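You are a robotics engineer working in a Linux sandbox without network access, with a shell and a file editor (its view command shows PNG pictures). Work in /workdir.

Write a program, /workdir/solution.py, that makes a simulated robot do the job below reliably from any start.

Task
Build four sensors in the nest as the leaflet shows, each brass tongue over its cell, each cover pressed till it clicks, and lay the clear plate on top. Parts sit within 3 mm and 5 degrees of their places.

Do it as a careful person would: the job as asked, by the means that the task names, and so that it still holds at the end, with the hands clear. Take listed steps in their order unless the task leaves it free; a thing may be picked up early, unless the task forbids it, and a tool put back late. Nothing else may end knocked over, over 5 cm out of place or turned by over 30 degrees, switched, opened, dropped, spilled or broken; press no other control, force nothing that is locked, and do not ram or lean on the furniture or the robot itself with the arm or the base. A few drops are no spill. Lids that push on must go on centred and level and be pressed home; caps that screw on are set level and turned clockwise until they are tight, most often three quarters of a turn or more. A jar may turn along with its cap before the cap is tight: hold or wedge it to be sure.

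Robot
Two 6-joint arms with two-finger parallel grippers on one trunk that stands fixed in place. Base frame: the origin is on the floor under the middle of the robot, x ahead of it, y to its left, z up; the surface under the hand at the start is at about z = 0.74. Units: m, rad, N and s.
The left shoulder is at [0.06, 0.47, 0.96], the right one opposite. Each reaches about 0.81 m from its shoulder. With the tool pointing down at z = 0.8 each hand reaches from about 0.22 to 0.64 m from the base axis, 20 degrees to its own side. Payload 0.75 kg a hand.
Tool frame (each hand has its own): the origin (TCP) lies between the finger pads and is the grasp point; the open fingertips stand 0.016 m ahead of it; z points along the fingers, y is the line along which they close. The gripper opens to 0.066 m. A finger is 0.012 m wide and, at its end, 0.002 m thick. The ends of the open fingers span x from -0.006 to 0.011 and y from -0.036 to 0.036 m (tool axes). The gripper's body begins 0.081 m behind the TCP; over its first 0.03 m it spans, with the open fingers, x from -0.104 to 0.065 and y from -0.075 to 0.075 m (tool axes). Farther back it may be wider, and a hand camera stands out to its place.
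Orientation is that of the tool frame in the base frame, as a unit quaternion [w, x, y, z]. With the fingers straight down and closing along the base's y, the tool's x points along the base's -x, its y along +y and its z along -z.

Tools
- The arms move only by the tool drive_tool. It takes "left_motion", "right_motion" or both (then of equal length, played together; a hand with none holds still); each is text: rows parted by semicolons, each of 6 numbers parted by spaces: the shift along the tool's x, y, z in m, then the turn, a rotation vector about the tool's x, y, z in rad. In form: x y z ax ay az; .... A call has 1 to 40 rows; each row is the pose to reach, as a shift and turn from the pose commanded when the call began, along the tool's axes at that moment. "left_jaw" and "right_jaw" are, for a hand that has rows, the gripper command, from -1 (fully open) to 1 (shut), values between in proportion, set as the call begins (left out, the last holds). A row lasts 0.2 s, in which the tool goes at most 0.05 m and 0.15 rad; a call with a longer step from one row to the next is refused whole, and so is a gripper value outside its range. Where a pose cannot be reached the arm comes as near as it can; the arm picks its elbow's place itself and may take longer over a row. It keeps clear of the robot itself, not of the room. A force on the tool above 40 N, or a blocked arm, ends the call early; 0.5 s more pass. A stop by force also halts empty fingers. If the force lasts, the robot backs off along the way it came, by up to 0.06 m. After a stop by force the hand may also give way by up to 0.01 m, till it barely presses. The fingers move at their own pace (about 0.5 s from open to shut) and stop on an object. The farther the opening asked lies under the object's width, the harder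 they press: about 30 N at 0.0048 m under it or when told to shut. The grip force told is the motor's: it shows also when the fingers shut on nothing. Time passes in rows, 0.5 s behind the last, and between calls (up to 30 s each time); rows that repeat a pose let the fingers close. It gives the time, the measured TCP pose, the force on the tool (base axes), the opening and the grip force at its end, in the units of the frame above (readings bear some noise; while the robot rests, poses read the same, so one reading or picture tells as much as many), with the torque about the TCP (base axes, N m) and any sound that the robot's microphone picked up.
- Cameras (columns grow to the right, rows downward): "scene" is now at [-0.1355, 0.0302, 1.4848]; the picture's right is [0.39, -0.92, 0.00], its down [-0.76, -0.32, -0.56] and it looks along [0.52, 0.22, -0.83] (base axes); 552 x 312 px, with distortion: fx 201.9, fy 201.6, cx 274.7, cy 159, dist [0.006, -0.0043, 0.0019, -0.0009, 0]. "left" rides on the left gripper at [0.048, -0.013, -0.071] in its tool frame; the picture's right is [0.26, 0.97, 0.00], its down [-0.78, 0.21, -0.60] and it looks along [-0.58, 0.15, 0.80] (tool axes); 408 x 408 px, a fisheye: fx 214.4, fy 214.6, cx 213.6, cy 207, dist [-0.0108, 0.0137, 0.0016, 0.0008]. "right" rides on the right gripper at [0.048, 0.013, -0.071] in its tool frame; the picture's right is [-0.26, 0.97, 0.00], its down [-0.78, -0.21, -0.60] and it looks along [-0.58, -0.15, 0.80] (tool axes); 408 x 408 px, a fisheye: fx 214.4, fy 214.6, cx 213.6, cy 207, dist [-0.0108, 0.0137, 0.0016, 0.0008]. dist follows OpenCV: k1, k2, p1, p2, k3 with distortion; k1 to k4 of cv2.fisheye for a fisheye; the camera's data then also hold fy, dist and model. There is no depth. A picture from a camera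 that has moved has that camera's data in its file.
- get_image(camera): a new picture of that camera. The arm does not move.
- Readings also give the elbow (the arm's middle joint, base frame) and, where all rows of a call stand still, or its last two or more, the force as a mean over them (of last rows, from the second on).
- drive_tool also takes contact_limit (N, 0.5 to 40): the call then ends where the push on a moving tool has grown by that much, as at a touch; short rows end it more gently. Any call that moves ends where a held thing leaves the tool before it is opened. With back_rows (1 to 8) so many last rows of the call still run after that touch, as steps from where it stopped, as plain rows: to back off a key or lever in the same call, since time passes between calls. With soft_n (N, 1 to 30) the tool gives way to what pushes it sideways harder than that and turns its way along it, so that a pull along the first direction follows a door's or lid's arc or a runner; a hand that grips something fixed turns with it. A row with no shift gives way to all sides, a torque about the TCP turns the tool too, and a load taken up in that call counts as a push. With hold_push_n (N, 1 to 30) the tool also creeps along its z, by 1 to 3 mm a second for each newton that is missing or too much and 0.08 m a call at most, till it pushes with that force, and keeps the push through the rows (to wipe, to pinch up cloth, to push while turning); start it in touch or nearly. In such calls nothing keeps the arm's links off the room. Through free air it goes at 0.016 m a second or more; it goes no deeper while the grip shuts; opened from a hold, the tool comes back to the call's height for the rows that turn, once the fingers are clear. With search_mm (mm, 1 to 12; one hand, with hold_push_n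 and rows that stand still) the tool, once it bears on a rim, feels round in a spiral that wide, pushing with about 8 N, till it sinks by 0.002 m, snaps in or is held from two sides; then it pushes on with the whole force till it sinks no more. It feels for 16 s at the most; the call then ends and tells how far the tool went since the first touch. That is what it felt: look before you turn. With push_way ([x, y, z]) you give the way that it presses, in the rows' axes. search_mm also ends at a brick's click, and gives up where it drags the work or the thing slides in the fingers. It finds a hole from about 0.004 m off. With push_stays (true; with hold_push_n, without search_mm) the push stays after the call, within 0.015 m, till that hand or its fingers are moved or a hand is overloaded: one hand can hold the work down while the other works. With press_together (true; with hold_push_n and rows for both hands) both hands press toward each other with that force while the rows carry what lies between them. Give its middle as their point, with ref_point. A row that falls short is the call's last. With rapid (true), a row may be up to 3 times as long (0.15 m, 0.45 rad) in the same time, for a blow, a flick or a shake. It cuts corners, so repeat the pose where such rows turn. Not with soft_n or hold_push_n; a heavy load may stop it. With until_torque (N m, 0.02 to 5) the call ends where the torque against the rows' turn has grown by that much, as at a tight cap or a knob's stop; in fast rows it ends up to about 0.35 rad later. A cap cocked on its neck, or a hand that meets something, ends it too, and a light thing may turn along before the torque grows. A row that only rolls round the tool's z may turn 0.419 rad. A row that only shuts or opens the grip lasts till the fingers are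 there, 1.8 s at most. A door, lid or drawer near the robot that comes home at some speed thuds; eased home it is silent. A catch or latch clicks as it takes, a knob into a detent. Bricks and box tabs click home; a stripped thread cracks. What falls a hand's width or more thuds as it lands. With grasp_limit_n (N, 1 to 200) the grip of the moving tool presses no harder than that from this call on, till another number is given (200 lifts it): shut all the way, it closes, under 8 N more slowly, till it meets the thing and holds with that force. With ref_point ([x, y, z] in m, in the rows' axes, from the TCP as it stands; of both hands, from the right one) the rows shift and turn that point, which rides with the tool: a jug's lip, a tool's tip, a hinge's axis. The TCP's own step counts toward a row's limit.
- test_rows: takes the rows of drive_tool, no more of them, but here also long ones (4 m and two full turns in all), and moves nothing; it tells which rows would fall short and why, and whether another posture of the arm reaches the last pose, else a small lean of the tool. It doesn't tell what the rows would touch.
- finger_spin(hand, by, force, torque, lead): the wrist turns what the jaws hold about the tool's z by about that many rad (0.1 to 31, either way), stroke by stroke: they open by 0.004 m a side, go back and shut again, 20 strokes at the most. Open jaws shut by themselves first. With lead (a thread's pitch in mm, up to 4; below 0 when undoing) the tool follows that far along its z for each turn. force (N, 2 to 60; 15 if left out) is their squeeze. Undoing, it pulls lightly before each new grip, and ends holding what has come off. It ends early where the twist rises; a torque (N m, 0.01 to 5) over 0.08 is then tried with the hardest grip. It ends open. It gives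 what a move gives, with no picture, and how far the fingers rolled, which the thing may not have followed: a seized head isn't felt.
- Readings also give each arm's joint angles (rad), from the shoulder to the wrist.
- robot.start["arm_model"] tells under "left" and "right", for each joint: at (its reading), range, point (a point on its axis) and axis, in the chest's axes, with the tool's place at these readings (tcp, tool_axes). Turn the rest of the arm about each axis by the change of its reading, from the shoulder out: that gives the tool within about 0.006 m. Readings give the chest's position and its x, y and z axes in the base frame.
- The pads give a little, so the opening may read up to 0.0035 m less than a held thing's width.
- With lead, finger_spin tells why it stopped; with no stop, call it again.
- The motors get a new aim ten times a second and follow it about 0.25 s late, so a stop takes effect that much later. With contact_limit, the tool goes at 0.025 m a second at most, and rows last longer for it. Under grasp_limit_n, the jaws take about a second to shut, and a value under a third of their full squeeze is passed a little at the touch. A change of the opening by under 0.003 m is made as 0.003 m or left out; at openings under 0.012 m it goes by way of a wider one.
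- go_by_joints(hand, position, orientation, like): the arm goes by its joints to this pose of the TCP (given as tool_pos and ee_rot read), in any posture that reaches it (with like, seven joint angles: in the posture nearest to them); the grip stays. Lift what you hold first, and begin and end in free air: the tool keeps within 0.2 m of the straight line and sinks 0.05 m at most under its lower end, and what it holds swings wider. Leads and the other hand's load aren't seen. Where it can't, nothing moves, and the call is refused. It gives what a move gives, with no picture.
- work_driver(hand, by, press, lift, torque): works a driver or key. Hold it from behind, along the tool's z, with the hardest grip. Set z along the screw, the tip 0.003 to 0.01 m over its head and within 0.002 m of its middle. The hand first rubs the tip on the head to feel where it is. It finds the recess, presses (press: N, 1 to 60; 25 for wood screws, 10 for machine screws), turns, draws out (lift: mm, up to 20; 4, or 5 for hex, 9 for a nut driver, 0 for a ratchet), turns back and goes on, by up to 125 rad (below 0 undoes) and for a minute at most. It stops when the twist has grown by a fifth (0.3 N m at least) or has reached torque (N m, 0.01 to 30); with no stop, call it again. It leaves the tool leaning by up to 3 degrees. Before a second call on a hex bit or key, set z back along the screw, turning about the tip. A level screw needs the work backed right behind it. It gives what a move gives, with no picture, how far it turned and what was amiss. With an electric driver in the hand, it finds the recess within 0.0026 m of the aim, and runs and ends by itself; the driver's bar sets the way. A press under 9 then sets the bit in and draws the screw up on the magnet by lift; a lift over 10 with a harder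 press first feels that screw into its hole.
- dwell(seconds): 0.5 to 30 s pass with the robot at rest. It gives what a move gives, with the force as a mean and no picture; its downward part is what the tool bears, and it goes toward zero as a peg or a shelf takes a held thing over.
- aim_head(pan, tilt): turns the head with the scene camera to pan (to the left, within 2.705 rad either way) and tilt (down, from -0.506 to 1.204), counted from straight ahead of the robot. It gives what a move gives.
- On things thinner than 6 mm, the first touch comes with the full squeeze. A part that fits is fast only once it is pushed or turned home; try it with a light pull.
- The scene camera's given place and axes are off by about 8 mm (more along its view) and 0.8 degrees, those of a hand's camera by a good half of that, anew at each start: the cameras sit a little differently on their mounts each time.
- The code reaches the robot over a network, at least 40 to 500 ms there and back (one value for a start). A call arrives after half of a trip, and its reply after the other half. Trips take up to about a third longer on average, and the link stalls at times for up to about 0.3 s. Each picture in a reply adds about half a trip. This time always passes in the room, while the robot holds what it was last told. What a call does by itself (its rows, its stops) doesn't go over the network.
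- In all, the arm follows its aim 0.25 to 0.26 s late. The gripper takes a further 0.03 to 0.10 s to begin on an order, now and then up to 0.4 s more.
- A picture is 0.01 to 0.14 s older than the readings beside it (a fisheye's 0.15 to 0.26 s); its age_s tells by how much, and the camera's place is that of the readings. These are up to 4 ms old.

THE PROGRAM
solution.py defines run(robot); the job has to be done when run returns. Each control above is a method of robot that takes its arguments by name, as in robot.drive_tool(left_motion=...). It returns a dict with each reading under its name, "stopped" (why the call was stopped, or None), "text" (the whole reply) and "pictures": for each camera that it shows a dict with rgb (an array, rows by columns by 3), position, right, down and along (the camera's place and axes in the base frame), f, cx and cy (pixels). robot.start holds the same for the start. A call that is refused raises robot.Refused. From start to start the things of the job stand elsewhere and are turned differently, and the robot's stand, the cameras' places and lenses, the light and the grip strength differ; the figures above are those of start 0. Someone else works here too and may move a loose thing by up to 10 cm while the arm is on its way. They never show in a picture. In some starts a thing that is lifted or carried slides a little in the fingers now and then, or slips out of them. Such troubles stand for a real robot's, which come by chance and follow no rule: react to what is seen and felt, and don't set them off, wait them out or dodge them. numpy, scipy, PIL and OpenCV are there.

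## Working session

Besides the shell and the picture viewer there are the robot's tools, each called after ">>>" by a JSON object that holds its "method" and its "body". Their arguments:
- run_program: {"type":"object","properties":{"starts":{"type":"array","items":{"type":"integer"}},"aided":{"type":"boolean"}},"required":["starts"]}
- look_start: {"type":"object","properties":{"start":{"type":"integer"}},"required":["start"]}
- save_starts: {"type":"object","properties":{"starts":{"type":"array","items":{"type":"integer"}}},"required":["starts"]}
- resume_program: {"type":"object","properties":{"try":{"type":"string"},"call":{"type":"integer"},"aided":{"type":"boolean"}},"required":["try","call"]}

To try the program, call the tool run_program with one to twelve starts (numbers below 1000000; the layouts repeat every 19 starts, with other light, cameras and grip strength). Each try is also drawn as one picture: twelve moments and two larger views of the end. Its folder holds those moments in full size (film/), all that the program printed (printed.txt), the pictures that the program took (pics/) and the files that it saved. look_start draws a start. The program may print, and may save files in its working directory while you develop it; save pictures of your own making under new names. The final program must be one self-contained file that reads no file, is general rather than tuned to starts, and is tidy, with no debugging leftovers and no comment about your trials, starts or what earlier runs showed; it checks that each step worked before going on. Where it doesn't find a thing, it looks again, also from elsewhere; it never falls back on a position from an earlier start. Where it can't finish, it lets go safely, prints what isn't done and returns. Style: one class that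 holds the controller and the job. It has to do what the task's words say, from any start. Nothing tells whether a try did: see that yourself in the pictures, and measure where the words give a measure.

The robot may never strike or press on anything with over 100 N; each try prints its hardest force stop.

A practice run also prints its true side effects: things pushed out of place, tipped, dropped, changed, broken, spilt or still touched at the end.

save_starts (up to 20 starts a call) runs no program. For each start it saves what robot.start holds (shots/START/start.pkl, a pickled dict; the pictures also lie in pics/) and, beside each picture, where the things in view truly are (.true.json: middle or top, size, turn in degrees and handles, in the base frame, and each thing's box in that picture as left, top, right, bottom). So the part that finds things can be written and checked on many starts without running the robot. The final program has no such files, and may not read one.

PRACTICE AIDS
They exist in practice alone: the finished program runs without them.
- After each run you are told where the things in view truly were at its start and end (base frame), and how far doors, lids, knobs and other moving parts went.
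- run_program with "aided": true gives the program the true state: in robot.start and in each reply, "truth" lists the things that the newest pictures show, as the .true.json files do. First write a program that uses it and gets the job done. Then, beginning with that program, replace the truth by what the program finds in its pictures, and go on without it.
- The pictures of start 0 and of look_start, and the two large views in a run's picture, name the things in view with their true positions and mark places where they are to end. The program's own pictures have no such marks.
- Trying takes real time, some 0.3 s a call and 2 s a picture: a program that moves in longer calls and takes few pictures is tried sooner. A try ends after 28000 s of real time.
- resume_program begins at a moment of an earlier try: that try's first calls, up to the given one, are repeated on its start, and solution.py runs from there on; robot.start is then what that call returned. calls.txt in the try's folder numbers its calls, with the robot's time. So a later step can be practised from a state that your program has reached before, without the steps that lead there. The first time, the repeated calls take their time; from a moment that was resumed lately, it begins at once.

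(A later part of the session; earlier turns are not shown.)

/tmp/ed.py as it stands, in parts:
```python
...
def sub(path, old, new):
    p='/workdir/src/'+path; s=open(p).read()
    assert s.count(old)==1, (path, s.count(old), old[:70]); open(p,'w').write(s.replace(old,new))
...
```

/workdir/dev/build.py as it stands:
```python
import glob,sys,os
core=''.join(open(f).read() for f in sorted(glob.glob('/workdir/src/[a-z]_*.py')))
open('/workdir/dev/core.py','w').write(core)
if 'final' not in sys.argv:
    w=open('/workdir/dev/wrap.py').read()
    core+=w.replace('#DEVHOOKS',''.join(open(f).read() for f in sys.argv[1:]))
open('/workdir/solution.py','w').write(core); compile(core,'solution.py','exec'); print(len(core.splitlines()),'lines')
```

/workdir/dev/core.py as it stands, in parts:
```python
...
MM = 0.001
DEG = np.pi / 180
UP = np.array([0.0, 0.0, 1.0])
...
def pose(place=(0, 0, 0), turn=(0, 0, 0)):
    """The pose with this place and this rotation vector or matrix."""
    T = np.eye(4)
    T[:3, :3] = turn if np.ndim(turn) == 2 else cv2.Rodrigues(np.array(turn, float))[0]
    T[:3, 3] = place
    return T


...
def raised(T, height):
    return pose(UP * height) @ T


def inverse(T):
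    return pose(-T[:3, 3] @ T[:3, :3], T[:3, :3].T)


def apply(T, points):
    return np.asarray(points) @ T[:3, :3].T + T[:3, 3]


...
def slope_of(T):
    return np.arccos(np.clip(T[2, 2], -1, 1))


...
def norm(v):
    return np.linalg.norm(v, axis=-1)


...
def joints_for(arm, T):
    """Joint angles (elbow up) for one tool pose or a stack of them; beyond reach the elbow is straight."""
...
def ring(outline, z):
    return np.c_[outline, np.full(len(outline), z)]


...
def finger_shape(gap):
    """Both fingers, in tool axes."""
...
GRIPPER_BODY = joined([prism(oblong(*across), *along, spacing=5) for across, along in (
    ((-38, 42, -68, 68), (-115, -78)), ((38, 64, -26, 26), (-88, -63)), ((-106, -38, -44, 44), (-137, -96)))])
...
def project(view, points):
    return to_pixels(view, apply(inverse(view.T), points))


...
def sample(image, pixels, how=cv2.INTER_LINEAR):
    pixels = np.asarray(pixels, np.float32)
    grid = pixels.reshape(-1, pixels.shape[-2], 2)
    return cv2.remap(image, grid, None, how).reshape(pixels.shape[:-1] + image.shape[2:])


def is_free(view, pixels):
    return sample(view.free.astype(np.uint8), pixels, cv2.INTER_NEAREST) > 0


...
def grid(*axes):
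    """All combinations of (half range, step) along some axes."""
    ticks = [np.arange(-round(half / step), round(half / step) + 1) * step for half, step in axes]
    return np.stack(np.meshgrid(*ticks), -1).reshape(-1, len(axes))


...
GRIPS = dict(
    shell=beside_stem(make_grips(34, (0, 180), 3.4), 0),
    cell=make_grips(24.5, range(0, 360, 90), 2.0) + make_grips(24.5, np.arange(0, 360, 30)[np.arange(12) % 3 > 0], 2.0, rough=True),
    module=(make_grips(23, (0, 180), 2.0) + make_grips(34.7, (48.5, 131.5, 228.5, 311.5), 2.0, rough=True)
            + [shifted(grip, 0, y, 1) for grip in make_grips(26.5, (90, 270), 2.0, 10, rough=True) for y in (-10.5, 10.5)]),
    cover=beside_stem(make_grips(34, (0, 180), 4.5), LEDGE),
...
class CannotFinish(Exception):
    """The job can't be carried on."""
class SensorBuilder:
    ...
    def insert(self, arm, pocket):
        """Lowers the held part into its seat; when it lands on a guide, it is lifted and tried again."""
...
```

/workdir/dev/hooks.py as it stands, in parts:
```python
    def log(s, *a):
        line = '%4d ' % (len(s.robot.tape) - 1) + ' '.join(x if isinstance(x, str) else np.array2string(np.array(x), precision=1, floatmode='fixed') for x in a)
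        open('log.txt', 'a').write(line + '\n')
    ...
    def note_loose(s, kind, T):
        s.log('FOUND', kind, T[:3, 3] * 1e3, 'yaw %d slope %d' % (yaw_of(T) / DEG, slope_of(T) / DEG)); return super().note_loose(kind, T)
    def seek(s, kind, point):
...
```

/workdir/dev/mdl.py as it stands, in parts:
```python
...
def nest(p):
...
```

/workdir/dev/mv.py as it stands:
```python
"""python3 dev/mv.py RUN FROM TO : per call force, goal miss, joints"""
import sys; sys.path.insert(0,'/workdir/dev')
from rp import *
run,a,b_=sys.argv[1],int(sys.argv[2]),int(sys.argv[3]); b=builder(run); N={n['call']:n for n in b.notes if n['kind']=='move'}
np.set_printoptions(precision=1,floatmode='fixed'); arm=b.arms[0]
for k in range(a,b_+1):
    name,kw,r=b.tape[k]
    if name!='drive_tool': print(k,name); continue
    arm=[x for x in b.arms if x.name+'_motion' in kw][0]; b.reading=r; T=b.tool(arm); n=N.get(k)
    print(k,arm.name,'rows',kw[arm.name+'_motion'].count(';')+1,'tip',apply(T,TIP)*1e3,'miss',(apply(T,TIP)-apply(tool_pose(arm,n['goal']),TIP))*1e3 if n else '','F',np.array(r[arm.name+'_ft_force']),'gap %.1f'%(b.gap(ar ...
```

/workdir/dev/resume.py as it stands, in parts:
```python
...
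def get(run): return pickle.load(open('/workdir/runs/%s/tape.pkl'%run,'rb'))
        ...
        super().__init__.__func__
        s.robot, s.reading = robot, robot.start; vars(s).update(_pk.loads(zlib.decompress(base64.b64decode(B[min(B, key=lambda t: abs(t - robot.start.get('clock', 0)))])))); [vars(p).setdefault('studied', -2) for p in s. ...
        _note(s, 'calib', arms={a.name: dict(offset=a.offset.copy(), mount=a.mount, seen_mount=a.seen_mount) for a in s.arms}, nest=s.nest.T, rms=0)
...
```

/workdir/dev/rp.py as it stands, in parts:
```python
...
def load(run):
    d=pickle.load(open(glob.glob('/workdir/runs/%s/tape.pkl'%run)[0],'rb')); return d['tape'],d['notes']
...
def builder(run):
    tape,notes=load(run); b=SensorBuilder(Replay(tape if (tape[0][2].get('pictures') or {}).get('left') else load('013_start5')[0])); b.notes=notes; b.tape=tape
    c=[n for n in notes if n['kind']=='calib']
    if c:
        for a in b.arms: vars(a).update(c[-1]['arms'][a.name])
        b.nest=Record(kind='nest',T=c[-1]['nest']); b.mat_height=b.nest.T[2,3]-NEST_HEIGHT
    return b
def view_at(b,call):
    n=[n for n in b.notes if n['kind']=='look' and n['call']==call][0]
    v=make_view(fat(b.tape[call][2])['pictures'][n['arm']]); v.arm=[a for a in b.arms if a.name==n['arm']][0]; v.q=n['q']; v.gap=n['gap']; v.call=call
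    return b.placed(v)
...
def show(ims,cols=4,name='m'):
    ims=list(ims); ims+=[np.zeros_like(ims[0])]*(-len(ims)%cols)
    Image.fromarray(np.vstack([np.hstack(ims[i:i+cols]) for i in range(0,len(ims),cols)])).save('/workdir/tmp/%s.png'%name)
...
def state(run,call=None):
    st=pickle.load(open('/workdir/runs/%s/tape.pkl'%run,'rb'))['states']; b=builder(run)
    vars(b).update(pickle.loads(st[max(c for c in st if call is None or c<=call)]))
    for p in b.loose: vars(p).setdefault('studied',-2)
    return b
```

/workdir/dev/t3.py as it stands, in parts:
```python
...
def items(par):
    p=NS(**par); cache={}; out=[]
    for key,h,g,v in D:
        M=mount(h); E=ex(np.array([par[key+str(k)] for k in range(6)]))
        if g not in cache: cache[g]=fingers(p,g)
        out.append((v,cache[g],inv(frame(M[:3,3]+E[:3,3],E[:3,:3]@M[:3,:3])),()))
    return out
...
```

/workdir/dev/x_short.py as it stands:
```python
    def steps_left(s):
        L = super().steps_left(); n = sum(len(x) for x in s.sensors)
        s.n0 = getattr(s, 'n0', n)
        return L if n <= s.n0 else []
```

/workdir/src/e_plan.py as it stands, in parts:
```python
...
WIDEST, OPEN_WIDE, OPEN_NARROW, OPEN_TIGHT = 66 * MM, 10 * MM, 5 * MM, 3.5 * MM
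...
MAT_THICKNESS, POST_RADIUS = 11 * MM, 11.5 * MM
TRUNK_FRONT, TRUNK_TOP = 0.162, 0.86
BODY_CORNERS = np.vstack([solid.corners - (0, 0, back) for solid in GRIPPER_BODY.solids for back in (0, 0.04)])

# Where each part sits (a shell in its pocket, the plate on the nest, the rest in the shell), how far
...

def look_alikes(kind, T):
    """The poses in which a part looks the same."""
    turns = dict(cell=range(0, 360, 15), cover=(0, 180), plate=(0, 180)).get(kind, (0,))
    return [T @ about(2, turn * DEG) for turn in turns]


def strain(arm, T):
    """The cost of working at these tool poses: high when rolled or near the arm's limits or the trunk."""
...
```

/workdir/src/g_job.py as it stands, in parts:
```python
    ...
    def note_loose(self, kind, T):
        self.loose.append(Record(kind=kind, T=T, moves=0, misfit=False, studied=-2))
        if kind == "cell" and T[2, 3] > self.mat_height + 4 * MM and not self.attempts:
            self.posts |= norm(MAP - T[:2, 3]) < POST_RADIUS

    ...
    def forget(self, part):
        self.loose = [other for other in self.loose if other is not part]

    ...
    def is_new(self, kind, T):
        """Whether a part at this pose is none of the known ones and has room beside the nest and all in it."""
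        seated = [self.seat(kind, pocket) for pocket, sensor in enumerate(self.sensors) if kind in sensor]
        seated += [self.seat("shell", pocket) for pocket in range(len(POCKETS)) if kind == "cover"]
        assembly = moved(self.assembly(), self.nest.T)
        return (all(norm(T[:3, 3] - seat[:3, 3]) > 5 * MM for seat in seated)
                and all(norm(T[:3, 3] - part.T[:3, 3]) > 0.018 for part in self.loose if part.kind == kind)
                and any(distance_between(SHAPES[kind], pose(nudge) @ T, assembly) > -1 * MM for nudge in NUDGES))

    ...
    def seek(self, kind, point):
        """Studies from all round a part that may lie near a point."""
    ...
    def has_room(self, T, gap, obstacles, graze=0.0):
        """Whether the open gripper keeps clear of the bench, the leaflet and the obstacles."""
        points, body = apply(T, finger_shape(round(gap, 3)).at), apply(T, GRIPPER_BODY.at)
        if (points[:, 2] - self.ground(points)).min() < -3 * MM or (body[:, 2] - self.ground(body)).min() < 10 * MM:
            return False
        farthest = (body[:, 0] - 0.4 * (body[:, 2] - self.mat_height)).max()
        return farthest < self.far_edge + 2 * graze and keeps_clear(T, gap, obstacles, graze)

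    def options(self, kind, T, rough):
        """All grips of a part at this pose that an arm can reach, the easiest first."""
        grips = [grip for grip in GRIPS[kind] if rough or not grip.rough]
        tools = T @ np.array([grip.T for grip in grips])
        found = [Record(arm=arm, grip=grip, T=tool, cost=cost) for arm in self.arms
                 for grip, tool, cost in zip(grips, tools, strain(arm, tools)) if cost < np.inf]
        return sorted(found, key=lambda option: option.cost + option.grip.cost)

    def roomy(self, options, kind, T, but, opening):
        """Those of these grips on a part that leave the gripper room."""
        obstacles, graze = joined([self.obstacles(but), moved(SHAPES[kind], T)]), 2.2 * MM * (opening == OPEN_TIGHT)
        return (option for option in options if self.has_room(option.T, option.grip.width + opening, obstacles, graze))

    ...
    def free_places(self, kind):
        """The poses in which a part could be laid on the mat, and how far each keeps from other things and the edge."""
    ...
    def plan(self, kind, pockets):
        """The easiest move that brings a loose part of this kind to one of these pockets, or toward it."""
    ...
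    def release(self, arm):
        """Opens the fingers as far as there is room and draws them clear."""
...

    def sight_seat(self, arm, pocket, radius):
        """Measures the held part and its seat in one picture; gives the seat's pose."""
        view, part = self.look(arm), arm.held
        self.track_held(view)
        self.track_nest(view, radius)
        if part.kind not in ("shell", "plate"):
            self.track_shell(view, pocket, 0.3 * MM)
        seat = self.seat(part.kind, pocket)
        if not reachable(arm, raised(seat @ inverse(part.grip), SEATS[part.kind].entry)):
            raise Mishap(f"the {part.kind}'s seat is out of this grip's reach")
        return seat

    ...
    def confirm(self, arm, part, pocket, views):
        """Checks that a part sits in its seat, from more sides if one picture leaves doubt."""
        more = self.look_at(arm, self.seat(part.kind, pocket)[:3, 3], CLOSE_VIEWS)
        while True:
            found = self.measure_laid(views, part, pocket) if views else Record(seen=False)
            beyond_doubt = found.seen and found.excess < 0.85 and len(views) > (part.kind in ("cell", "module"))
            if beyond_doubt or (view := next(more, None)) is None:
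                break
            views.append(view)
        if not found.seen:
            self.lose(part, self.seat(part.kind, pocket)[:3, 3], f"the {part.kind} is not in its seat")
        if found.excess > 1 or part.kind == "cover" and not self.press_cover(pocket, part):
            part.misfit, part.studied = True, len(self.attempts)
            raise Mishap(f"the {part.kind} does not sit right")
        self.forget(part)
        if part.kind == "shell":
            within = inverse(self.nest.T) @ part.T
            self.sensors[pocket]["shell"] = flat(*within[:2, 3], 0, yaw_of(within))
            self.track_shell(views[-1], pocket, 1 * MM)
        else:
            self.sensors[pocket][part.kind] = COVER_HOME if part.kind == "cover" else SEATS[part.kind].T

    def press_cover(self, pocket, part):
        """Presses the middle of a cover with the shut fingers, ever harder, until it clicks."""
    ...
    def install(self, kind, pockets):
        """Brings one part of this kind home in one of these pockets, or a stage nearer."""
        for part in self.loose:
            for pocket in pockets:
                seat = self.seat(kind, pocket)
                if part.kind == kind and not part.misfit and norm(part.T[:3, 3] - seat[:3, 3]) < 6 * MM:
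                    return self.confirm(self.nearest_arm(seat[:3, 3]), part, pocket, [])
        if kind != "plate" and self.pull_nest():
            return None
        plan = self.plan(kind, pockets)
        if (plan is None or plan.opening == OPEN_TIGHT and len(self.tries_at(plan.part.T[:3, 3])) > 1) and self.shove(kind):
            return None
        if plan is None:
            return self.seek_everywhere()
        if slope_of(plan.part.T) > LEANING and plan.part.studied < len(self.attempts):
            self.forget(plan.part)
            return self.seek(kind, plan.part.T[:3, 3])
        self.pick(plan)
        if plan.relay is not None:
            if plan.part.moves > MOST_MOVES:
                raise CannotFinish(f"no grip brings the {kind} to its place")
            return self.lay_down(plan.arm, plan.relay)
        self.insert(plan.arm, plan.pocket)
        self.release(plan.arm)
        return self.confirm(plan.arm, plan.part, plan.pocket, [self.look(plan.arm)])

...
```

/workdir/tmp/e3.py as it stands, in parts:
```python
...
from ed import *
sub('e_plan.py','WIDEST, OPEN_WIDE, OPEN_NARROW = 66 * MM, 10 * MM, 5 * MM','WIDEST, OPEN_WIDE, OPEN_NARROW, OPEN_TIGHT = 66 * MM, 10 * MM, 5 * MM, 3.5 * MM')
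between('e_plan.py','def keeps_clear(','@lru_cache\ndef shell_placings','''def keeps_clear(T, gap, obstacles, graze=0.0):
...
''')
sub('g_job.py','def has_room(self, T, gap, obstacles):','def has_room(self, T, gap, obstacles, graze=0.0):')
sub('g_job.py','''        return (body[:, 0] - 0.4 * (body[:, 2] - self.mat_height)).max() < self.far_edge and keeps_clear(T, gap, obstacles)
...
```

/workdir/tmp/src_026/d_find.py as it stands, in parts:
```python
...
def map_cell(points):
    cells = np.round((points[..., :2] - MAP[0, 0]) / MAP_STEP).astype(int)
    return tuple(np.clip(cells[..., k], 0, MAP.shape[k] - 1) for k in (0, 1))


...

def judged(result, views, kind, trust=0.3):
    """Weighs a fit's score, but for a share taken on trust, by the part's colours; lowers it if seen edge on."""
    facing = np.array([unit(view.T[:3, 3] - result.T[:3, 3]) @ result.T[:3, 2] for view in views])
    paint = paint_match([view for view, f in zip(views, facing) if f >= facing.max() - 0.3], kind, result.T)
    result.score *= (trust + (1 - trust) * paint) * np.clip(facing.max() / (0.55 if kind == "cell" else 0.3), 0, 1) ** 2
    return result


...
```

View /workdir/tmp/m.png

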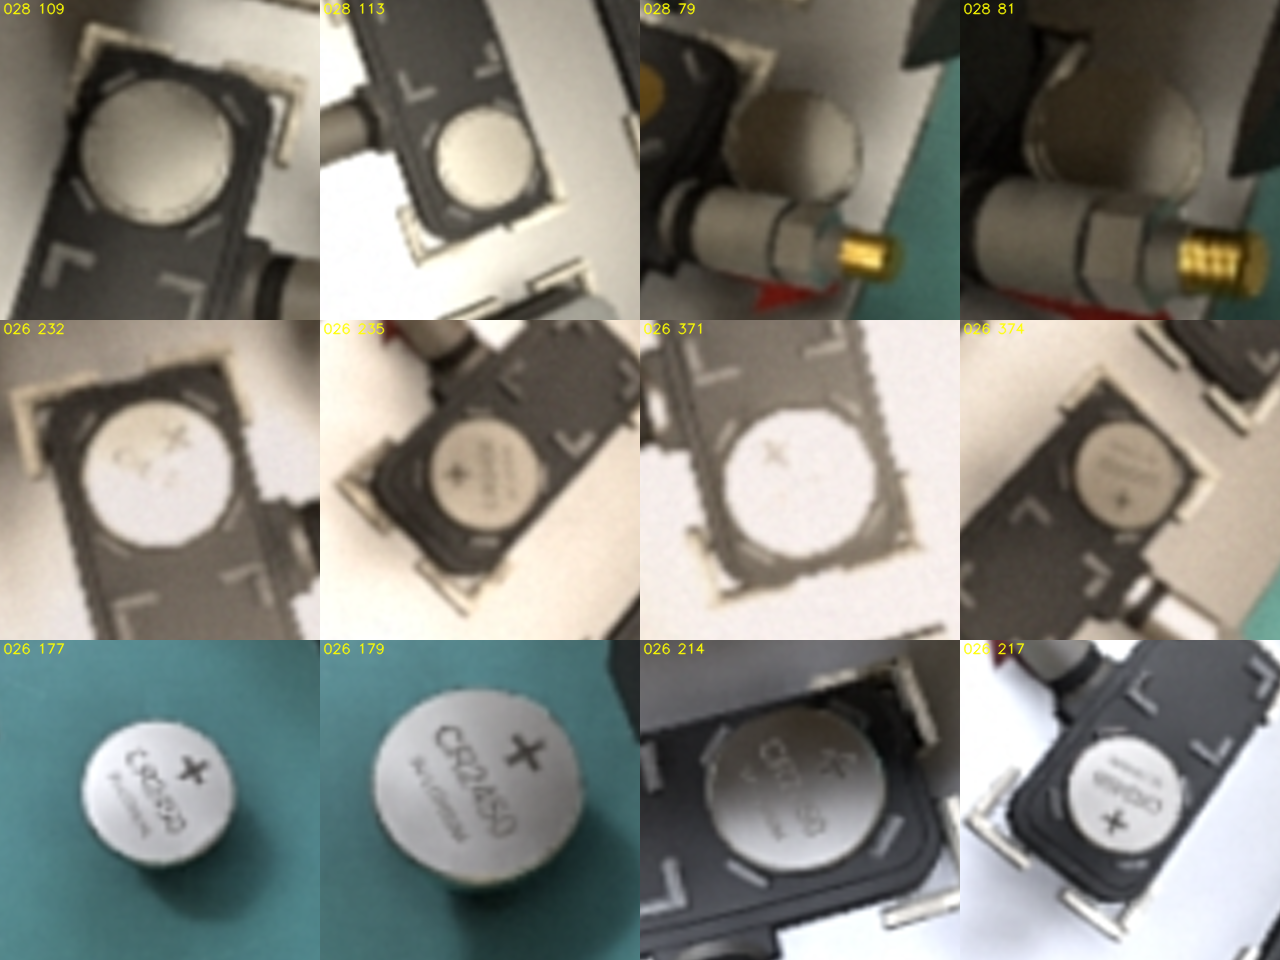

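```bash
cd /workdir; cat dev/x_drop.py; cat > dev/tflips.py <<'EOF'
import sys,os; sys.path.insert(0,'/workdir/dev')
from rp import *
import collections
C=collections.defaultdict(list)
for d in sorted(glob.glob('/workdir/runs/0*')):
    run=os.path.basename(d)
    if not any(run.startswith(p) for p in sys.argv[1:]) or not os.path.exists(d+'/tape.pkl'): continue
    L=open(d+'/log.txt').read().splitlines(); kind=None; ev=[]
    for l in L:
        w=l.split()
        if w[1]=='PLAN': kind=w[2]
        if w[1]=='MISHAP' and ('left the tool' in l or 'DROP' in l or 'slipped' in l or ('does not sit well' in l)): ev.append((int(w[0]),kind))
    if not ev: continue
    tape,_=load(run)
    for c,kind in ev:
        tl=[]
        for k in range(c+1,min(c+14,len(tape))):
            tl+=[t['tilt'] for t in tape[k][2].get('truth') or [] if kind in t['name']]
        C[kind].append(max(tl,default=-1))
for k,v in C.items(): print(k,len(v),sorted(int(x) for x in v))
EOF
python3 dev/tflips.py 024 025; python3 dev/tflips.py 017 018 026
```

```text
    ODDS = dict(shell=.65, cell=.15, module=.3, cover=.3, plate=.2)
    def pick(s, plan):
        if not hasattr(s, 'rng'): s.rng = np.random.default_rng(int(abs(s.arms[0].offset[0]) * 1e7)); s.drops = 0
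        s.fuse = None; super().pick(plan)
        if s.drops < 8 and s.rng.random() < s.ODDS[plan.part.kind]: s.fuse = int(s.rng.integers(3, 26))
    def send(s, arm, aims, gap=None):
        if getattr(s, 'fuse', None) and arm.held is not None:
            if s.fuse < len(aims):
                k, s.fuse = s.fuse, None; s.drops += 1
                super().send(arm, aims[:k], gap); part = arm.held; s.fell = (s.tool(arm) @ part.grip)[:3, 3]
                s.log('DROP', part.kind, s.fell * 1e3, 'nest', apply(inverse(s.nest.T), s.fell) * 1e3)
                super().send(arm, (aims[k:] + aims[-1:])[:2], s.gap(arm) + 4.5 * MM); super().send(arm, [joints_for(arm, arm.command)] * 3, 0.0)
                arm.command, arm.goal, arm.adrift = s.read_pose(arm), s.joints(arm), True
                raise Mishap('dropped')
            s.fuse = max(s.fuse - len(aims), 1)
        return super().send(arm, aims, gap)
    def seek(s, kind, point):
        known = [apply(T, SHAPES[kind].at).mean(0) for T in [p.T for p in s.loose if p.kind == kind] + [s.seat(kind, k) for k, x in enumerate(s.sensors) if kind in x]]
        n = len(s.robot.tape); super().seek(kind, point)
        L = [r['truth'] for _, _, r in s.robot.tape[n:] if r.get('truth')]
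        for t in (L[-1] if L else []):
            if kind in t['name'] and all(norm((p - t['centre'])[:2]) > .022 for p in known): s.log('  truth', kind, np.array(t['centre']) * 1e3, 'tilt %d foot %.0f' % (t['tilt'], t['foot_top_z'][0] * 1e3))
shell 3 [0, 5, 13]
cell 1 [0]
shell 4 [0, 0, 0, 23]
module 2 [0, 39]
cell 1 [168]
```

```bash
cd /workdir; sed -i "s/if w\[1\]=='MISHAP' and (/if w[1]=='DROP' or w[1]=='MISHAP' and (/; s/min(c+14/min(c+18/" dev/tflips.py; python3 dev/tflips.py 024 025; sed -n 1,12p runs/026_start63/printed.txt | cut -c1-200; python3 dev/mv.py 026_start63 452 472 | cut -c1-150
```

```text
shell 61 [0, 0, 0, 0, 0, 0, 0, 0, 0, 0, 0, 0, 0, 0, 0, 0, 0, 0, 0, 0, 1, 2, 4, 5, 5, 5, 5, 5, 8, 12, 13, 15, 15, 15, 15, 15, 15, 15, 15, 16, 16, 17, 17, 17, 17, 19, 21, 21, 22, 23, 23, 23, 23, 24, 26, 26, 26, 26, 30, 39, 54]
cell 24 [0, 0, 0, 0, 0, 0, 13, 14, 18, 25, 26, 26, 40, 148, 149, 180, 180, 180, 180, 180, 180, 180, 180, 180]
cover 3 [0, 0, 1]
module 2 [0, 0]
Setback: stopped in row 4 (left hand): the held thing left the tool.
Stopping: a part can't be found or can't be brought to its place.
Not done: cell in pocket 2, module in pocket 2, module in pocket 3, module in pocket 4, cover in pocket 2, cover in pocket 3, cover in pocket 4, plate.
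real 1478 s cpu 450
452 right rows 4 tip [388.7 -92.3 784.2] miss [-0.4 -1.0 -1.8] F [ 0.5  0.2 -5.8] gap 66.1 q [ 0.89  0.85  1.12 -0.07  1.35 -0.31] str 0.543 
453 right rows 4 tip [389.7 -91.6 825.8] miss [ 0.6 -0.3 -1.2] F [ 4.1  4.2 -3.8] gap 66.1 q [ 0.89  0.80  1.08 -0.07  1.44 -0.32] str 0.548 
454 right rows 23 tip [ 326.7 -521.1  934.1] miss [-0.2 -1.1  0.1] F [ 7.5 -0.8  1.3] gap 66.1 q [-0.19 -0.20  2.17  0.00  1.17 -0.19] str 0.333 
455 left rows 40 tip [458.7  29.6 861.4] miss  F [-9.7 11.5 -0.2] gap 34.9 q [ 0.90  0.70  1.17 -0.22  0.96 -2.12] str 0.535 
456 left rows 9 tip [378.6 -85.8 826.7] miss [-2.5 -0.0 -1.2] F [-4.0  8.7  1.7] gap 34.9 q [ 1.12  0.88  0.97 -0.27  0.92 -2.51] str 0.561 
457 left rows 3 tip [379.0 -87.4 808.1] miss [-2.0 -1.6  1.4] F [ 0.3 -2.8  3.9] gap 34.9 q [ 1.12  0.91  0.99 -0.27  0.87 -2.50] str 0.559 
458 get_image
459 left rows 7 tip [391.1 -91.5 768.1] miss [-1.6  1.7 -0.9] F [-8.2 15.5  3.8] gap 34.9 q [ 1.11  1.02  0.90 -0.28  0.86 -2.50] str 0.569 
460 get_image
461 left rows 5 tip [393.9 -94.0 766.8] miss [-0.4  0.9  1.4] F [-4.8 10.5  3.8] gap 34.9 q [ 1.11  1.03  0.90 -0.28  0.84 -2.49] str 0.569 
462 left rows 6 tip [393.6 -93.4 758.1] miss [0.1 0.9 0.1] F [-6.8 13.3  4.2] gap 34.9 q [ 1.11  1.04  0.89 -0.28  0.83 -2.48] str 0.569 
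463 left rows 3 tip [394.0 -93.3 756.6] miss [0.9 0.9 1.3] F [-5.8 12.3  3.5] gap 34.9 q [ 1.11  1.05  0.89 -0.28  0.83 -2.48] str 0.570 
464 left rows 2 tip [393.9 -93.1 755.0] miss [1.5 1.0 1.1] F [-7.7 17.4  4.3] gap 34.9 q [ 1.11  1.05  0.89 -0.28  0.83 -2.48] str 0.570 
465 left rows 2 tip [393.3 -93.3 756.1] miss [1.4 0.8 2.2] F [-8.3 16.6  2.3] gap 34.9 q [ 1.11  1.05  0.89 -0.28  0.83 -2.48] str 0.570 
466 left rows 4 tip [392.6 -96.1 755.8] miss  F [ 0.6 -2.8  0.7] gap 23.0 q [ 1.10  1.05  0.89 -0.27  0.82 -2.49] str 0.570 
467 left rows 5 tip [392.6 -93.5 774.2] miss [0.7 0.7 0.3] F [ 4.1 -9.9 -5.7] gap 23.0 q [ 1.11  1.02  0.89 -0.27  0.86 -2.50] str 0.570 
468 left rows 4 tip [392.2 -92.5 828.2] miss [ 0.3  1.7 -1.6] F [-1.0  1.2 -5.2] gap 23.0 q [ 1.10  0.93  0.87 -0.24  0.97 -2.53] str 0.572 
469 left rows 40 tip [457.4  77.3 834.8] miss  F [ 10.9 -10.0  -3.1] gap 23.0 q [0.65 0.68 1.31 0.41 0.97 1.41] str 0.514 
470 left rows 5 tip [460.4  88.8 829.7] miss  F [-0.5  1.4 -0.5] gap 0.0 q [0.61 0.67 1.36 0.46 0.95 1.69] str 0.506 stopped in row 4 (left hand): 
471 left rows 8 tip [462.2  86.6 902.4] miss [ 1.8 -2.2 12.7] F [-1.1  0.7 -5.9] gap 0.0 q [0.61 0.57 1.28 0.43 1.08 1.76] str 0.518 
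472 go_by_joints
```

```bash
cd /workdir; cat > dev/printdata.py <<'EOF'
"""collect rectified cell faces with truth"""
import sys,os; sys.path.insert(0,'/workdir/dev')
from rp import *
out=[]
G=ring(grid((12,.5),(12,.5)),5).reshape(49,49,3)*MM
for d in sorted(glob.glob('/workdir/runs/02[2-8]*')):
    run=os.path.basename(d)
    if not os.path.exists(d+'/tape.pkl'): continue
    b=builder(run)
    for n in b.notes:
        if n['kind']=='fit' and n['what']=='cell' and n['how'] in('laid','relocate','held'):
            c=n['view']; mid=apply(n['T'],(0,0,.0025))
            L=[t for t in b.tape[c][2].get('truth') or [] if 'cell' in t['name']]
            t=min(L,key=lambda t:norm((t['centre']-mid)[:2]),default=None)
            if t is None or norm((t['centre']-mid)[:2])>.02: continue
            v=view_at(b,c); px=project(v,apply(n['T'],G))
            out.append(dict(run=run,call=c,how=n['how'],tilt=t['tilt'],score=n['score'],im=sample(v.rgb,px,cv2.INTER_CUBIC),free=is_free(v,px),dist=norm(v.T[:3,3]-mid)))
pickle.dump(out,open('/workdir/tmp/faces.pkl','wb')); print(len(out),sum(o['tilt']>120 for o in out))
EOF
python3 dev/printdata.py
```

```text
1413 50
```

```bash
cd /workdir; cat > tmp/t.py <<'EOF'
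import sys; sys.path.insert(0,'/workdir/dev')
from rp import *
F=[f for f in pickle.load(open('/workdir/tmp/faces.pkl','rb')) if f['how']!='held']
R=norm(grid((12,.5),(12,.5))).reshape(49,49)
def ink(f,k=7,s=1.0,r=9,p=96):
    g=cv2.GaussianBlur(f['im'].astype(np.float32).mean(-1),(0,0),s)
    c=cv2.morphologyEx(g,cv2.MORPH_CLOSE,cv2.getStructuringElement(cv2.MORPH_ELLIPSE,(k,k)))
    return np.percentile(((c-g)/(c+30))[R<r],p)
for k,s,r,p in ((7,1,9,96),(9,1,8.5,96),(7,.8,8.5,90),(9,1,8,90),(7,1,8,85)):
    a=np.array([ink(f,k,s,r,p) for f in F if f['tilt']<60]); z=np.array([ink(f,k,s,r,p) for f in F if f['tilt']>120])
    print(k,s,r,p,'up',np.percentile(a,[1,5,25,50]).round(3),'down',np.percentile(z,[50,75,90,100]).round(3),len(a),len(z))
U=sorted((f for f in F if f['tilt']<60),key=lambda f:ink(f,7,1,8,85)); D=sorted((f for f in F if f['tilt']>120),key=lambda f:-ink(f,7,1,8,85))
ims=[]
for f in U[:60:3]+U[60:260:20]+D[:20]:
    im=cv2.resize(f['im'],None,fx=2.5,fy=2.5); cv2.putText(im,'%.3f'%ink(f,7,1,8,85),(2,10),0,.4,(255,0,0)); ims.append(im)
show(ims,10)
EOF
python3 tmp/t.py
```

```text
7 1 9 96 up [0.002 0.005 0.048 0.073] down [0.004 0.008 0.034 0.107] 742 31
9 1 8.5 96 up [0.003 0.007 0.073 0.11 ] down [0.006 0.013 0.056 0.184] 742 31
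7 0.8 8.5 90 up [0.002 0.005 0.033 0.055] down [0.004 0.006 0.018 0.037] 742 31
9 1 8 90 up [0.002 0.005 0.04  0.069] down [0.004 0.007 0.034 0.083] 742 31
7 1 8 85 up [0.001 0.003 0.019 0.037] down [0.002 0.003 0.006 0.016] 742 31
```

View /workdir/tmp/m.png

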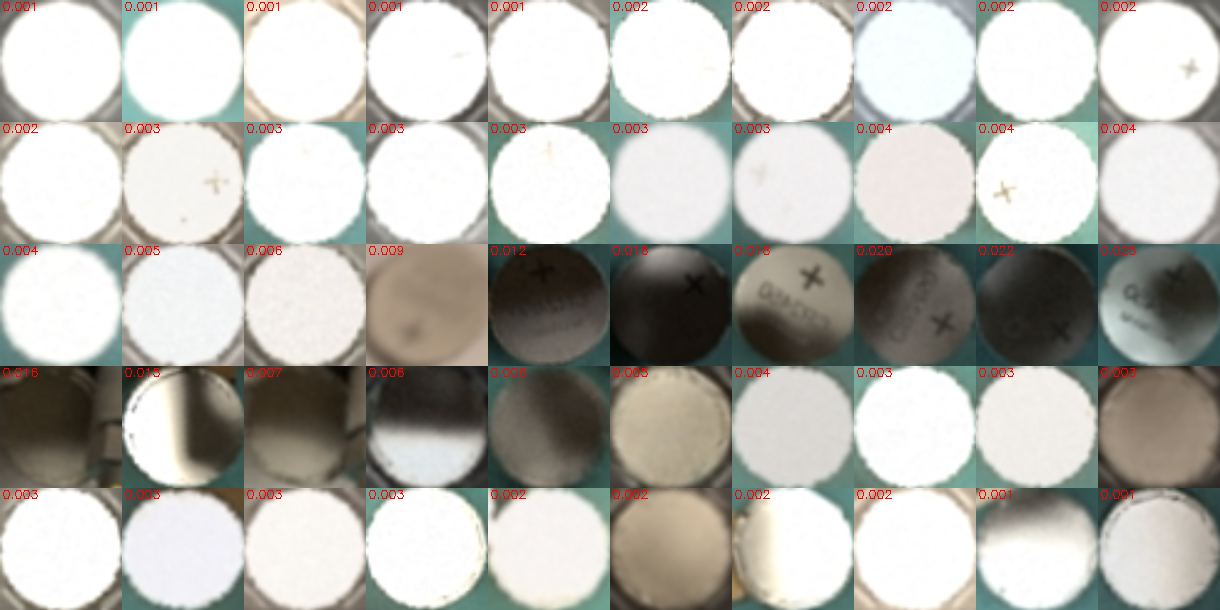

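```bash
cd /workdir; cp -r src tmp/src_031; cat > tmp/e4.py <<'EOF'
import sys; sys.path.insert(0,'/workdir/dev')
from ed import *
sub('d_find.py','''def judged(''','''def shows_print(view, T):
    """Whether the face of a cell at this pose shows fine dark lettering, as only its plus side does."""
    spots = grid((12, 0.5), (12, 0.5))
    face = sample(view.rgb, project(view, apply(T, ring(spots, 5) * MM)), cv2.INTER_CUBIC).mean(-1).reshape(49, 49)
    face = cv2.GaussianBlur(face, (0, 0), 1.0)
    blank = cv2.morphologyEx(face, cv2.MORPH_CLOSE, cv2.getStructuringElement(cv2.MORPH_ELLIPSE, (7, 7)))
    return np.percentile(((blank - face) / (blank + 30)).ravel()[norm(spots) < 8], 85) > 0.011


def judged(''')
sub('g_job.py','''        self.loose.append(Record(kind=kind, T=T, moves=0, misfit=False, studied=-2))
        if kind == "cell" and T[2, 3] > self.mat_height + 4 * MM and not self.attempts:
''','''        on_post = kind == "cell" and T[2, 3] > self.mat_height + 4 * MM and (not self.attempts or self.posts[map_cell(T[:3, 3])])
        self.loose.append(Record(kind=kind, T=T, moves=0, misfit=False, studied=-2, face_up=kind != "cell" or on_post, overturned=False))
        if on_post and not self.attempts:
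''')
sub('g_job.py','''                and all(norm(T[:3, 3] - part.T[:3, 3]) > 0.018''','''                and not (self.posts[map_cell(T[:3, 3])] and T[2, 3] < self.mat_height + 4 * MM and kind == "cell")
                and all(norm(T[:3, 3] - part.T[:3, 3]) > 0.018''')
sub('g_job.py','''            beyond_doubt = found.seen and found.excess < 0.85 and len(views) > (part.kind in ("cell", "module"))
''','''            part.face_up = part.face_up or found.seen and any(shows_print(view, found.T) for view in views)
            beyond_doubt = found.seen and part.face_up and found.excess < 0.85 and len(views) > (part.kind in ("cell", "module"))
''')
sub('g_job.py','''        if found.excess > 1 or part.kind == "cover" and not self.press_cover(pocket, part):
            part.misfit, part.studied = True, len(self.attempts)
''','''        if found.excess > 1 or not part.face_up or part.kind == "cover" and not self.press_cover(pocket, part):
            part.misfit, part.overturned, part.studied = True, not part.face_up, len(self.attempts)
''')
sub('g_job.py','''    def sight_seat(''','''    def turn_over(self, part):
        """Lets a cell topple onto its other face from a steep grip; from a cramped place it is only laid aside."""
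        starts = list(self.roomy(self.options("cell", part.T, True), "cell", part.T, part, OPEN_NARROW))
        places, margin = self.free_places("cell")
        places, obstacles = places[margin > 0.6 * margin.max()][::5], self.obstacles(but=part)
        ways = [(start, raised(np.eye(4), height) @ places @ toppled(start.grip), start.cost + 100 * height)
                for start in starts if abs(start.grip.T[2, 0]) > 0.6 for height in (0.018, 0.026, 0.034)]
        ways = [(cost + extra, start, T) for start, tools, extra in ways for cost, T in zip(strain(start.arm, tools), tools) if cost < 9]
        _, start, T = next((way for way in sorted(ways, key=lambda way: way[0]) if self.has_room(way[2], 0.04, obstacles)),
                           (0, next(iter(starts), None), None))
        if start is None:
            raise CannotFinish("an upside-down cell can't be taken")
        self.pick(Record(part=part, arm=start.arm, grip=start.grip, source=part.T, T=start.T, opening=OPEN_NARROW))
        if T is None:
            return self.put_aside(start.arm)
        self.travel(start.arm, T)
        self.release(start.arm)
        self.forget(part)
        return self.seek("cell", part.T[:3, 3])

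    def sight_seat(''')
sub('e_plan.py','''def look_alikes(''','''def toppled(grip):
    """The tool's pose once it has swung the held cell well past upright, about the closing line."""
    return pose(turn=grip.T[:3, 1] * np.sign(grip.T[2, 0]) * TOPPLE) @ pose(-2.5 * MM * UP) @ grip.T


def look_alikes(''')
sub('e_plan.py','''TRUNK_FRONT, TRUNK_TOP = 0.162, 0.86
''','''TRUNK_FRONT, TRUNK_TOP = 0.162, 0.86
TOPPLE = 110 * DEG
''')
sub('g_job.py','''        for part in self.loose:
            for pocket in pockets:
                seat = self.seat(kind, pocket)
''','''        for part in self.loose:
            if part.overturned:
                return self.turn_over(part)
            for pocket in pockets:
                seat = self.seat(kind, pocket)
''')
EOF
python3 tmp/e4.py
python3 - <<'EOF'
s=open('/workdir/dev/rp.py').read()
s=s.replace("vars(p).setdefault('studied',-2)","[vars(p).setdefault(*kv) for kv in (('studied',-2),('face_up',p.kind!='cell' or p.T[2,3]<.764 and p.T[2,3]>b.mat_height+.004),('overturned',False))]")
open('/workdir/dev/rp.py','w').write(s)
s=open('/workdir/dev/resume.py').read()
s=s.replace("[vars(p).setdefault('studied', -2) for p in s.loose]","[vars(p).setdefault(*kv) for p in s.loose for kv in (('studied',-2),('face_up',p.kind!='cell' or s.mat_height+.004<p.T[2,3]<s.mat_height+.013),('overturned',False))]")
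open('/workdir/dev/resume.py','w').write(s)
EOF
python3 dev/build.py dev/hooks.py
cat > tmp/t.py <<'EOF'
import sys; sys.path.insert(0,'/workdir/dev')
from rp import *
class Stop(Exception): pass
for run,c in (('026_start63',480),('026_start61',300),('026_start58',400),('026_start73',400),('026_start65',400)):
  for where in ('seat','mat'):
    b=state(run,c); part=[p for p in b.loose if p.kind=='cell'][0]
    pk=[k for k,s in enumerate(b.sensors) if 'cell' not in s][0]
    if where=='seat': part.T=b.seat('cell',pk)
    else:
        P,m=b.free_places('cell'); part.T=P[np.argmin(.02/m+5*norm(P[:,:3,3]-b.nest.T[:3,3])+3*(P[:,0,3]>.5))]
    def pick(plan): print(run,where,np.round(part.T[:3,3]*1e3),plan.arm.name,'lean %d'%(np.arcsin(plan.grip.T[2,0])/DEG),'q',joints_for(plan.arm,plan.T).round(2),end=' '); b.g=plan.grip
    def travel(arm,T): C=T@inverse(b.g.T); print('->',np.round(T[:3,3]*1e3),'slope %d'%(slope_of(C)/DEG),'tool lean %d'%(180-slope_of(T)/DEG),joints_for(arm,T).round(2),end=' '); raise Stop
    def put_aside(arm): print('aside',end=' '); raise Stop
    b.pick,b.travel,b.put_aside=pick,travel,put_aside; t0=time.time()
    try: b.turn_over(part)
    except Stop: print('%.1fs'%(time.time()-t0))
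EOF
python3 tmp/t.py
```

```text
2041 lines
026_start63 seat [463.  99. 776.] left lean 9 q [ 0.8   0.99  0.86 -0.14  1.4  -0.85] aside 1.3s
026_start63 mat [490. 260. 752.] left lean 9 q [0.42 0.81 1.32 0.08 1.18 0.39] aside 1.0s
026_start61 seat [432.  60. 776.] left lean 4 q [0.81 0.97 0.89 0.06 1.34 0.79] aside 1.5s
026_start61 mat [460. 230. 751.] left lean 9 q [0.5  0.77 1.4  0.09 1.13 0.45] aside 1.1s
026_start58 seat [512.  37. 773.] left lean 19 q [ 0.84  1.01  0.87 -0.28  1.02 -2.25] aside 0.9s
026_start58 mat [490. 170. 749.] left lean 9 q [0.57 0.97 1.01 0.1  1.31 0.54] aside 1.1s
026_start73 seat [492. -85. 776.] right lean 9 q [0.68 0.91 1.02 0.14 1.11 2.19] aside 1.0s
026_start73 mat [450. 140. 751.] left lean 9 q [0.66 0.9  1.13 0.11 1.25 0.61] aside 1.1s
026_start65 seat [512. -37. 772.] right lean 19 q [ 0.85  1.03  0.84 -0.29  1.06 -2.2 ] aside 0.8s
026_start65 mat [480. 190. 749.] left lean 9 q [0.55 0.89 1.16 0.1  1.24 0.51] aside 1.1s
```

```bash
cd /workdir; cat > tmp/t2.py <<'EOF'
import sys; sys.path.insert(0,'/workdir/dev')
from rp import *
import collections
b=state('026_start61',300); part=[p for p in b.loose if p.kind=='cell'][0]
P,m=b.free_places('cell'); part.T=P[np.argmin(.02/m+5*norm(P[:,:3,3]-b.nest.T[:3,3])+3*(P[:,0,3]>.5))]
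O=b.options('cell',part.T,True); S=list(b.roomy(O,'cell',part.T,part,OPEN_NARROW))
for L in (O,S): print(sorted(collections.Counter(int(round(np.arcsin(o.grip.T[2,0])/DEG)) for o in L).items()))
P=P[m>.6*m.max()][::5]; print(len(P),m.max())
for g in GRIPS['cell'][:19]:
    T=toppled(g); print(int(round(np.arcsin(g.T[2,0])/DEG)),'tool lean %d'%(180-slope_of(T)/DEG),'cam z %.0f'%(apply(T,(0.05,0,-.07))[2]*1e3),'lowest body %.0f'%(apply(T,GRIPPER_BODY.at)[:,2].min()*1e3),'fingers %.0f'%(apply(T,finger_shape(.04).at)[:,2].min()*1e3),[np.round(strain(a,raised(np.eye(4),.026)@P@T).min(),1) for a in b.arms])
EOF
python3 tmp/t2.py
```

```text
[(-45, 8), (-40, 8), (-35, 10), (-30, 10), (-25, 10), (-20, 11), (-15, 11), (-10, 11), (-5, 11), (0, 11), (5, 11), (10, 11), (15, 11), (20, 11), (25, 11), (30, 11), (35, 9), (40, 8), (45, 8)]
[(-45, 4), (-40, 5), (-35, 7), (-30, 8), (-25, 9), (-20, 11), (-15, 11), (-10, 11), (-5, 11), (0, 11), (5, 11), (10, 11), (15, 11), (20, 11), (25, 11), (30, 9), (35, 6), (40, 4)]
389 0.1051814
45 tool lean 154 cam z -55 lowest body -182 fingers -98 [np.float64(inf), np.float64(inf)]
40 tool lean 149 cam z -48 lowest body -184 fingers -96 [np.float64(inf), np.float64(inf)]
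35 tool lean 145 cam z -40 lowest body -185 fingers -93 [np.float64(inf), np.float64(inf)]
30 tool lean 140 cam z -32 lowest body -184 fingers -90 [np.float64(inf), np.float64(inf)]
25 tool lean 135 cam z -24 lowest body -181 fingers -86 [np.float64(inf), np.float64(inf)]
20 tool lean 130 cam z -16 lowest body -178 fingers -82 [np.float64(inf), np.float64(inf)]
15 tool lean 124 cam z -8 lowest body -174 fingers -77 [np.float64(inf), np.float64(inf)]
10 tool lean 120 cam z -0 lowest body -169 fingers -73 [np.float64(inf), np.float64(inf)]
5 tool lean 114 cam z 7 lowest body -162 fingers -67 [np.float64(inf), np.float64(inf)]
0 tool lean 110 cam z -73 lowest body -93 fingers -55 [np.float64(inf), np.float64(inf)]
-5 tool lean 115 cam z -78 lowest body -98 fingers -62 [np.float64(inf), np.float64(inf)]
-10 tool lean 120 cam z -82 lowest body -103 fingers -67 [np.float64(inf), np.float64(inf)]
-15 tool lean 125 cam z -85 lowest body -107 fingers -72 [np.float64(inf), np.float64(inf)]
-20 tool lean 130 cam z -88 lowest body -110 fingers -77 [np.float64(inf), np.float64(inf)]
-25 tool lean 135 cam z -90 lowest body -116 fingers -82 [np.float64(inf), np.float64(inf)]
-30 tool lean 140 cam z -92 lowest body -122 fingers -86 [np.float64(inf), np.float64(inf)]
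-35 tool lean 145 cam z -94 lowest body -126 fingers -90 [np.float64(inf), np.float64(inf)]
-40 tool lean 150 cam z -95 lowest body -130 fingers -93 [np.float64(inf), np.float64(inf)]
-45 tool lean 155 cam z -95 lowest body -133 fingers -95 [np.float64(inf), np.float64(inf)]
```

```bash
cd /workdir; sed -i 's/pose(turn=grip.T\[:3, 1\] \* np.sign/pose(turn=-grip.T[:3, 1] * np.sign/' src/e_plan.py; python3 dev/build.py dev/hooks.py; python3 tmp/t2.py | sed -n '4,7p;19,22p'; python3 tmp/t.py
```

```text
2041 lines
45 tool lean 65 cam z -10 lowest body -26 fingers -8 [np.float64(0.3), np.float64(inf)]
40 tool lean 70 cam z -19 lowest body -34 fingers -8 [np.float64(0.4), np.float64(inf)]
35 tool lean 75 cam z -27 lowest body -42 fingers -11 [np.float64(0.4), np.float64(inf)]
30 tool lean 80 cam z -35 lowest body -50 fingers -17 [np.float64(0.5), np.float64(inf)]
-30 tool lean 79 cam z 57 lowest body -92 fingers -23 [np.float64(0.0), np.float64(inf)]
-35 tool lean 75 cam z 64 lowest body -80 fingers -17 [np.float64(0.0), np.float64(inf)]
-40 tool lean 70 cam z 70 lowest body -68 fingers -11 [np.float64(0.0), np.float64(inf)]
-45 tool lean 64 cam z 75 lowest body -55 fingers -8 [np.float64(0.0), np.float64(inf)]
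026_start63 seat [463.  99. 776.] left lean 44 q [0.49 0.77 1.53 1.08 0.84 1.18] -> [458. 363. 784.] slope 110 tool lean 65 [-0.19  0.74  1.96  1.36  1.18 -2.67] 1.4s
026_start63 mat [490. 260. 752.] left lean 39 q [0.17 0.71 1.72 0.99 0.86 1.  ] -> [515. 393. 791.] slope 110 tool lean 70 [-0.19  1.09  1.15  0.96  1.74 -2.39] 1.2s
026_start61 seat [432.  60. 776.] left lean 44 q [ 1.08  0.75  1.58 -1.15  0.75 -1.21] -> [425. 363. 783.] slope 110 tool lean 65 [-0.15  0.84  1.71  0.93  1.46 -2.62] 1.5s
026_start61 mat [460. 230. 751.] left lean 39 q [ 0.83  0.68  1.81 -1.05  0.81 -0.97] -> [465. 363. 790.] slope 110 tool lean 70 [-0.15  0.95  1.48  0.97  1.6  -2.53] 1.4s
026_start58 seat [512.  37. 773.] left lean 44 q [0.55 0.98 1.12 0.95 0.88 1.47] -> [445. 393. 781.] slope 110 tool lean 65 [-0.2   0.89  1.58  0.88  1.53 -2.59] 1.2s
026_start58 mat [490. 170. 749.] left lean 39 q [0.36 0.77 1.6  1.02 0.78 1.17] -> [440. 394. 788.] slope 110 tool lean 70 [-0.29  0.81  1.85  1.16  1.39 -2.68] 1.2s
026_start73 seat [492. -85. 776.] right lean 9 q [0.68 0.91 1.02 0.14 1.11 2.19] aside 1.0s
026_start73 mat [450. 140. 751.] left lean 39 q [ 0.97  0.82  1.49 -0.88  0.99 -1.08] -> [435. 283. 789.] slope 110 tool lean 70 [ 0.02  0.88  1.66  1.11  1.46 -2.57] 1.1s
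026_start65 seat [512. -37. 772.] right lean 19 q [ 0.85  1.03  0.84 -0.29  1.06 -2.2 ] aside 0.8s
026_start65 mat [480. 190. 749.] left lean 39 q [ 0.86  0.78  1.6  -0.96  0.88 -1.08] -> [505. 333. 788.] slope 110 tool lean 70 [-0.08  1.05  1.27  1.03  1.63 -2.4 ] 1.1s
```

```bash
cd /workdir; python3 dev/resume.py 026_start63:480 >/dev/null; cat >> dev/hooks.py <<'EOF'
    def turn_over(s, part):
        s.log('TURNOVER', part.T[:3, 3] * 1e3); r = super().turn_over(part)
        L = [r['truth'] for _, _, r in s.robot.tape[-6:] if r.get('truth')]
        s.log('TURNED', str([(np.round(np.array(t['centre']) * 1e3).tolist(), t['tilt']) for t in (L[-1] if L else []) if 'cell' in t['name']])); return r
EOF
python3 dev/build.py dev/hooks.py dev/x_resume.py dev/x_short.py
```

```text
2056 lines
```

>>> {"method": "resume_program", "body": {"try": "026_start63", "call": 479, "aided": true}}

```text
start 63: the program ran to its end; ended at 3786 s after 1217 calls; force stops 0; side effects: none; picture: runs/032_start63/film.png
truly, at the start (base frame, m): sensor nest middle [0.515, 0.04, 0.779], turned -90.0 degrees; sensor shell middle [0.396, 0.238, 0.763], turned -72.0 degrees; button cell middle [0.49, -0.135, 0.761], turned -90.0 degrees; radio module middle [0.349, -0.316, 0.755], turned -38.0 degrees; sensor shell middle [0.376, 0.434, 0.766], turned -170.0 degrees; button cell middle [0.49, -0.193, 0.761], turned -90.0 degrees; radio module middle [0.355, 0.13, 0.755], turned 7.0 degrees; sensor shell middle [0.515, 0.246, 0.763], turned -88.0 degrees; button cell middle [0.49, -0.251, 0.761], turned -90.0 degrees; radio module middle [0.378, -0.209, 0.755], turned -115.0 degrees; sensor shell middle [0.515, 0.406, 0.763], turned -137.0 degrees;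 button cell middle [0.49, -0.309, 0.761], turned -90.0 degrees; radio module middle [0.441, -0.291, 0.755], turned 31.0 degrees; weight plate middle [0.625, 0.31, 0.776], turned -90.0 degrees; snap cover middle [0.555, -0.134, 0.757], turned -54.0 degrees; snap cover middle [0.565, -0.275, 0.757], turned -90.0 degrees
truly, at the end (base frame, m): sensor nest middle [0.5, 0.063, 0.779], turned -97.0 degrees; sensor shell middle [0.442, 0.023, 0.777], turned 83.0 degrees; radio module middle [0.35, -0.317, 0.755], turned -38.0 degrees; sensor shell middle [0.547, 0.01, 0.777], turned -97.0 degrees; button cell middle [0.54, 0.122, 0.777], turned -152.0 degrees; sensor shell middle [0.558, 0.102, 0.777], turned -97.0 degrees; button cell middle [0.528, 0.03, 0.777], turned -161.0 degrees; radio module middle [0.379, -0.209, 0.755], turned -115.0 degrees; sensor shell middle [0.525, 0.345, 0.76], turned 53.0 degrees; radio module middle [0.441, -0.291, 0.755], turned 31.0 degrees; weight plate middle [0.626, 0.31, 0.776], turned -90.0 degrees; snap cover middle [0.555, -0.134, 0.757], turned -54.0 degrees; snap cover middle [0.462, 0.021, 0.779], turned 83.0 degrees; snap cover middle [0.647, -0.148, 0.757], turned 20.0 degrees; snap cover middle [0.635, -0.275, 0.757], turned -90.0 degrees
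Setback: a cell is not where it was.
Setback: the cell needs another grip.
Setback: the fingers were held up.
Setback: a cell is not where it was.
Setback: a cell is not where it was.
Setback: a cell is not where it was.
Setback: the grip on a cell missed.
Setback: the cell does not go in.
Setback: the cell does not go in.
Setback: the cell does not go in.
Setback: the cell does not go in.
Setback: a cell is not where it was.
Setback: the cell does not go in.
Setback: the cell does not go in.
Setback: the cell does not sit right.
Setback: the grip on a cell missed.
Setback: the cell does not sit right.
Setback: the grip on a cell missed.
Setback: the cell does not sit right.
Setback: the grip on a cell missed.
Setback: the cell does not sit right.
Setback: the grip on a cell missed.
Setback: the cell does not sit right.
Setback: the grip on a cell missed.
Setback: the cell does not sit right.
Stopping: a part can't be found or can't be brought to its place.
Not done: cell in pocket 2, module in pocket 2, module in pocket 3, module in pocket 4, cover in pocket 2, cover in pocket 3, cover in pocket 4, plate.
real 2612 s cpu 1454
```

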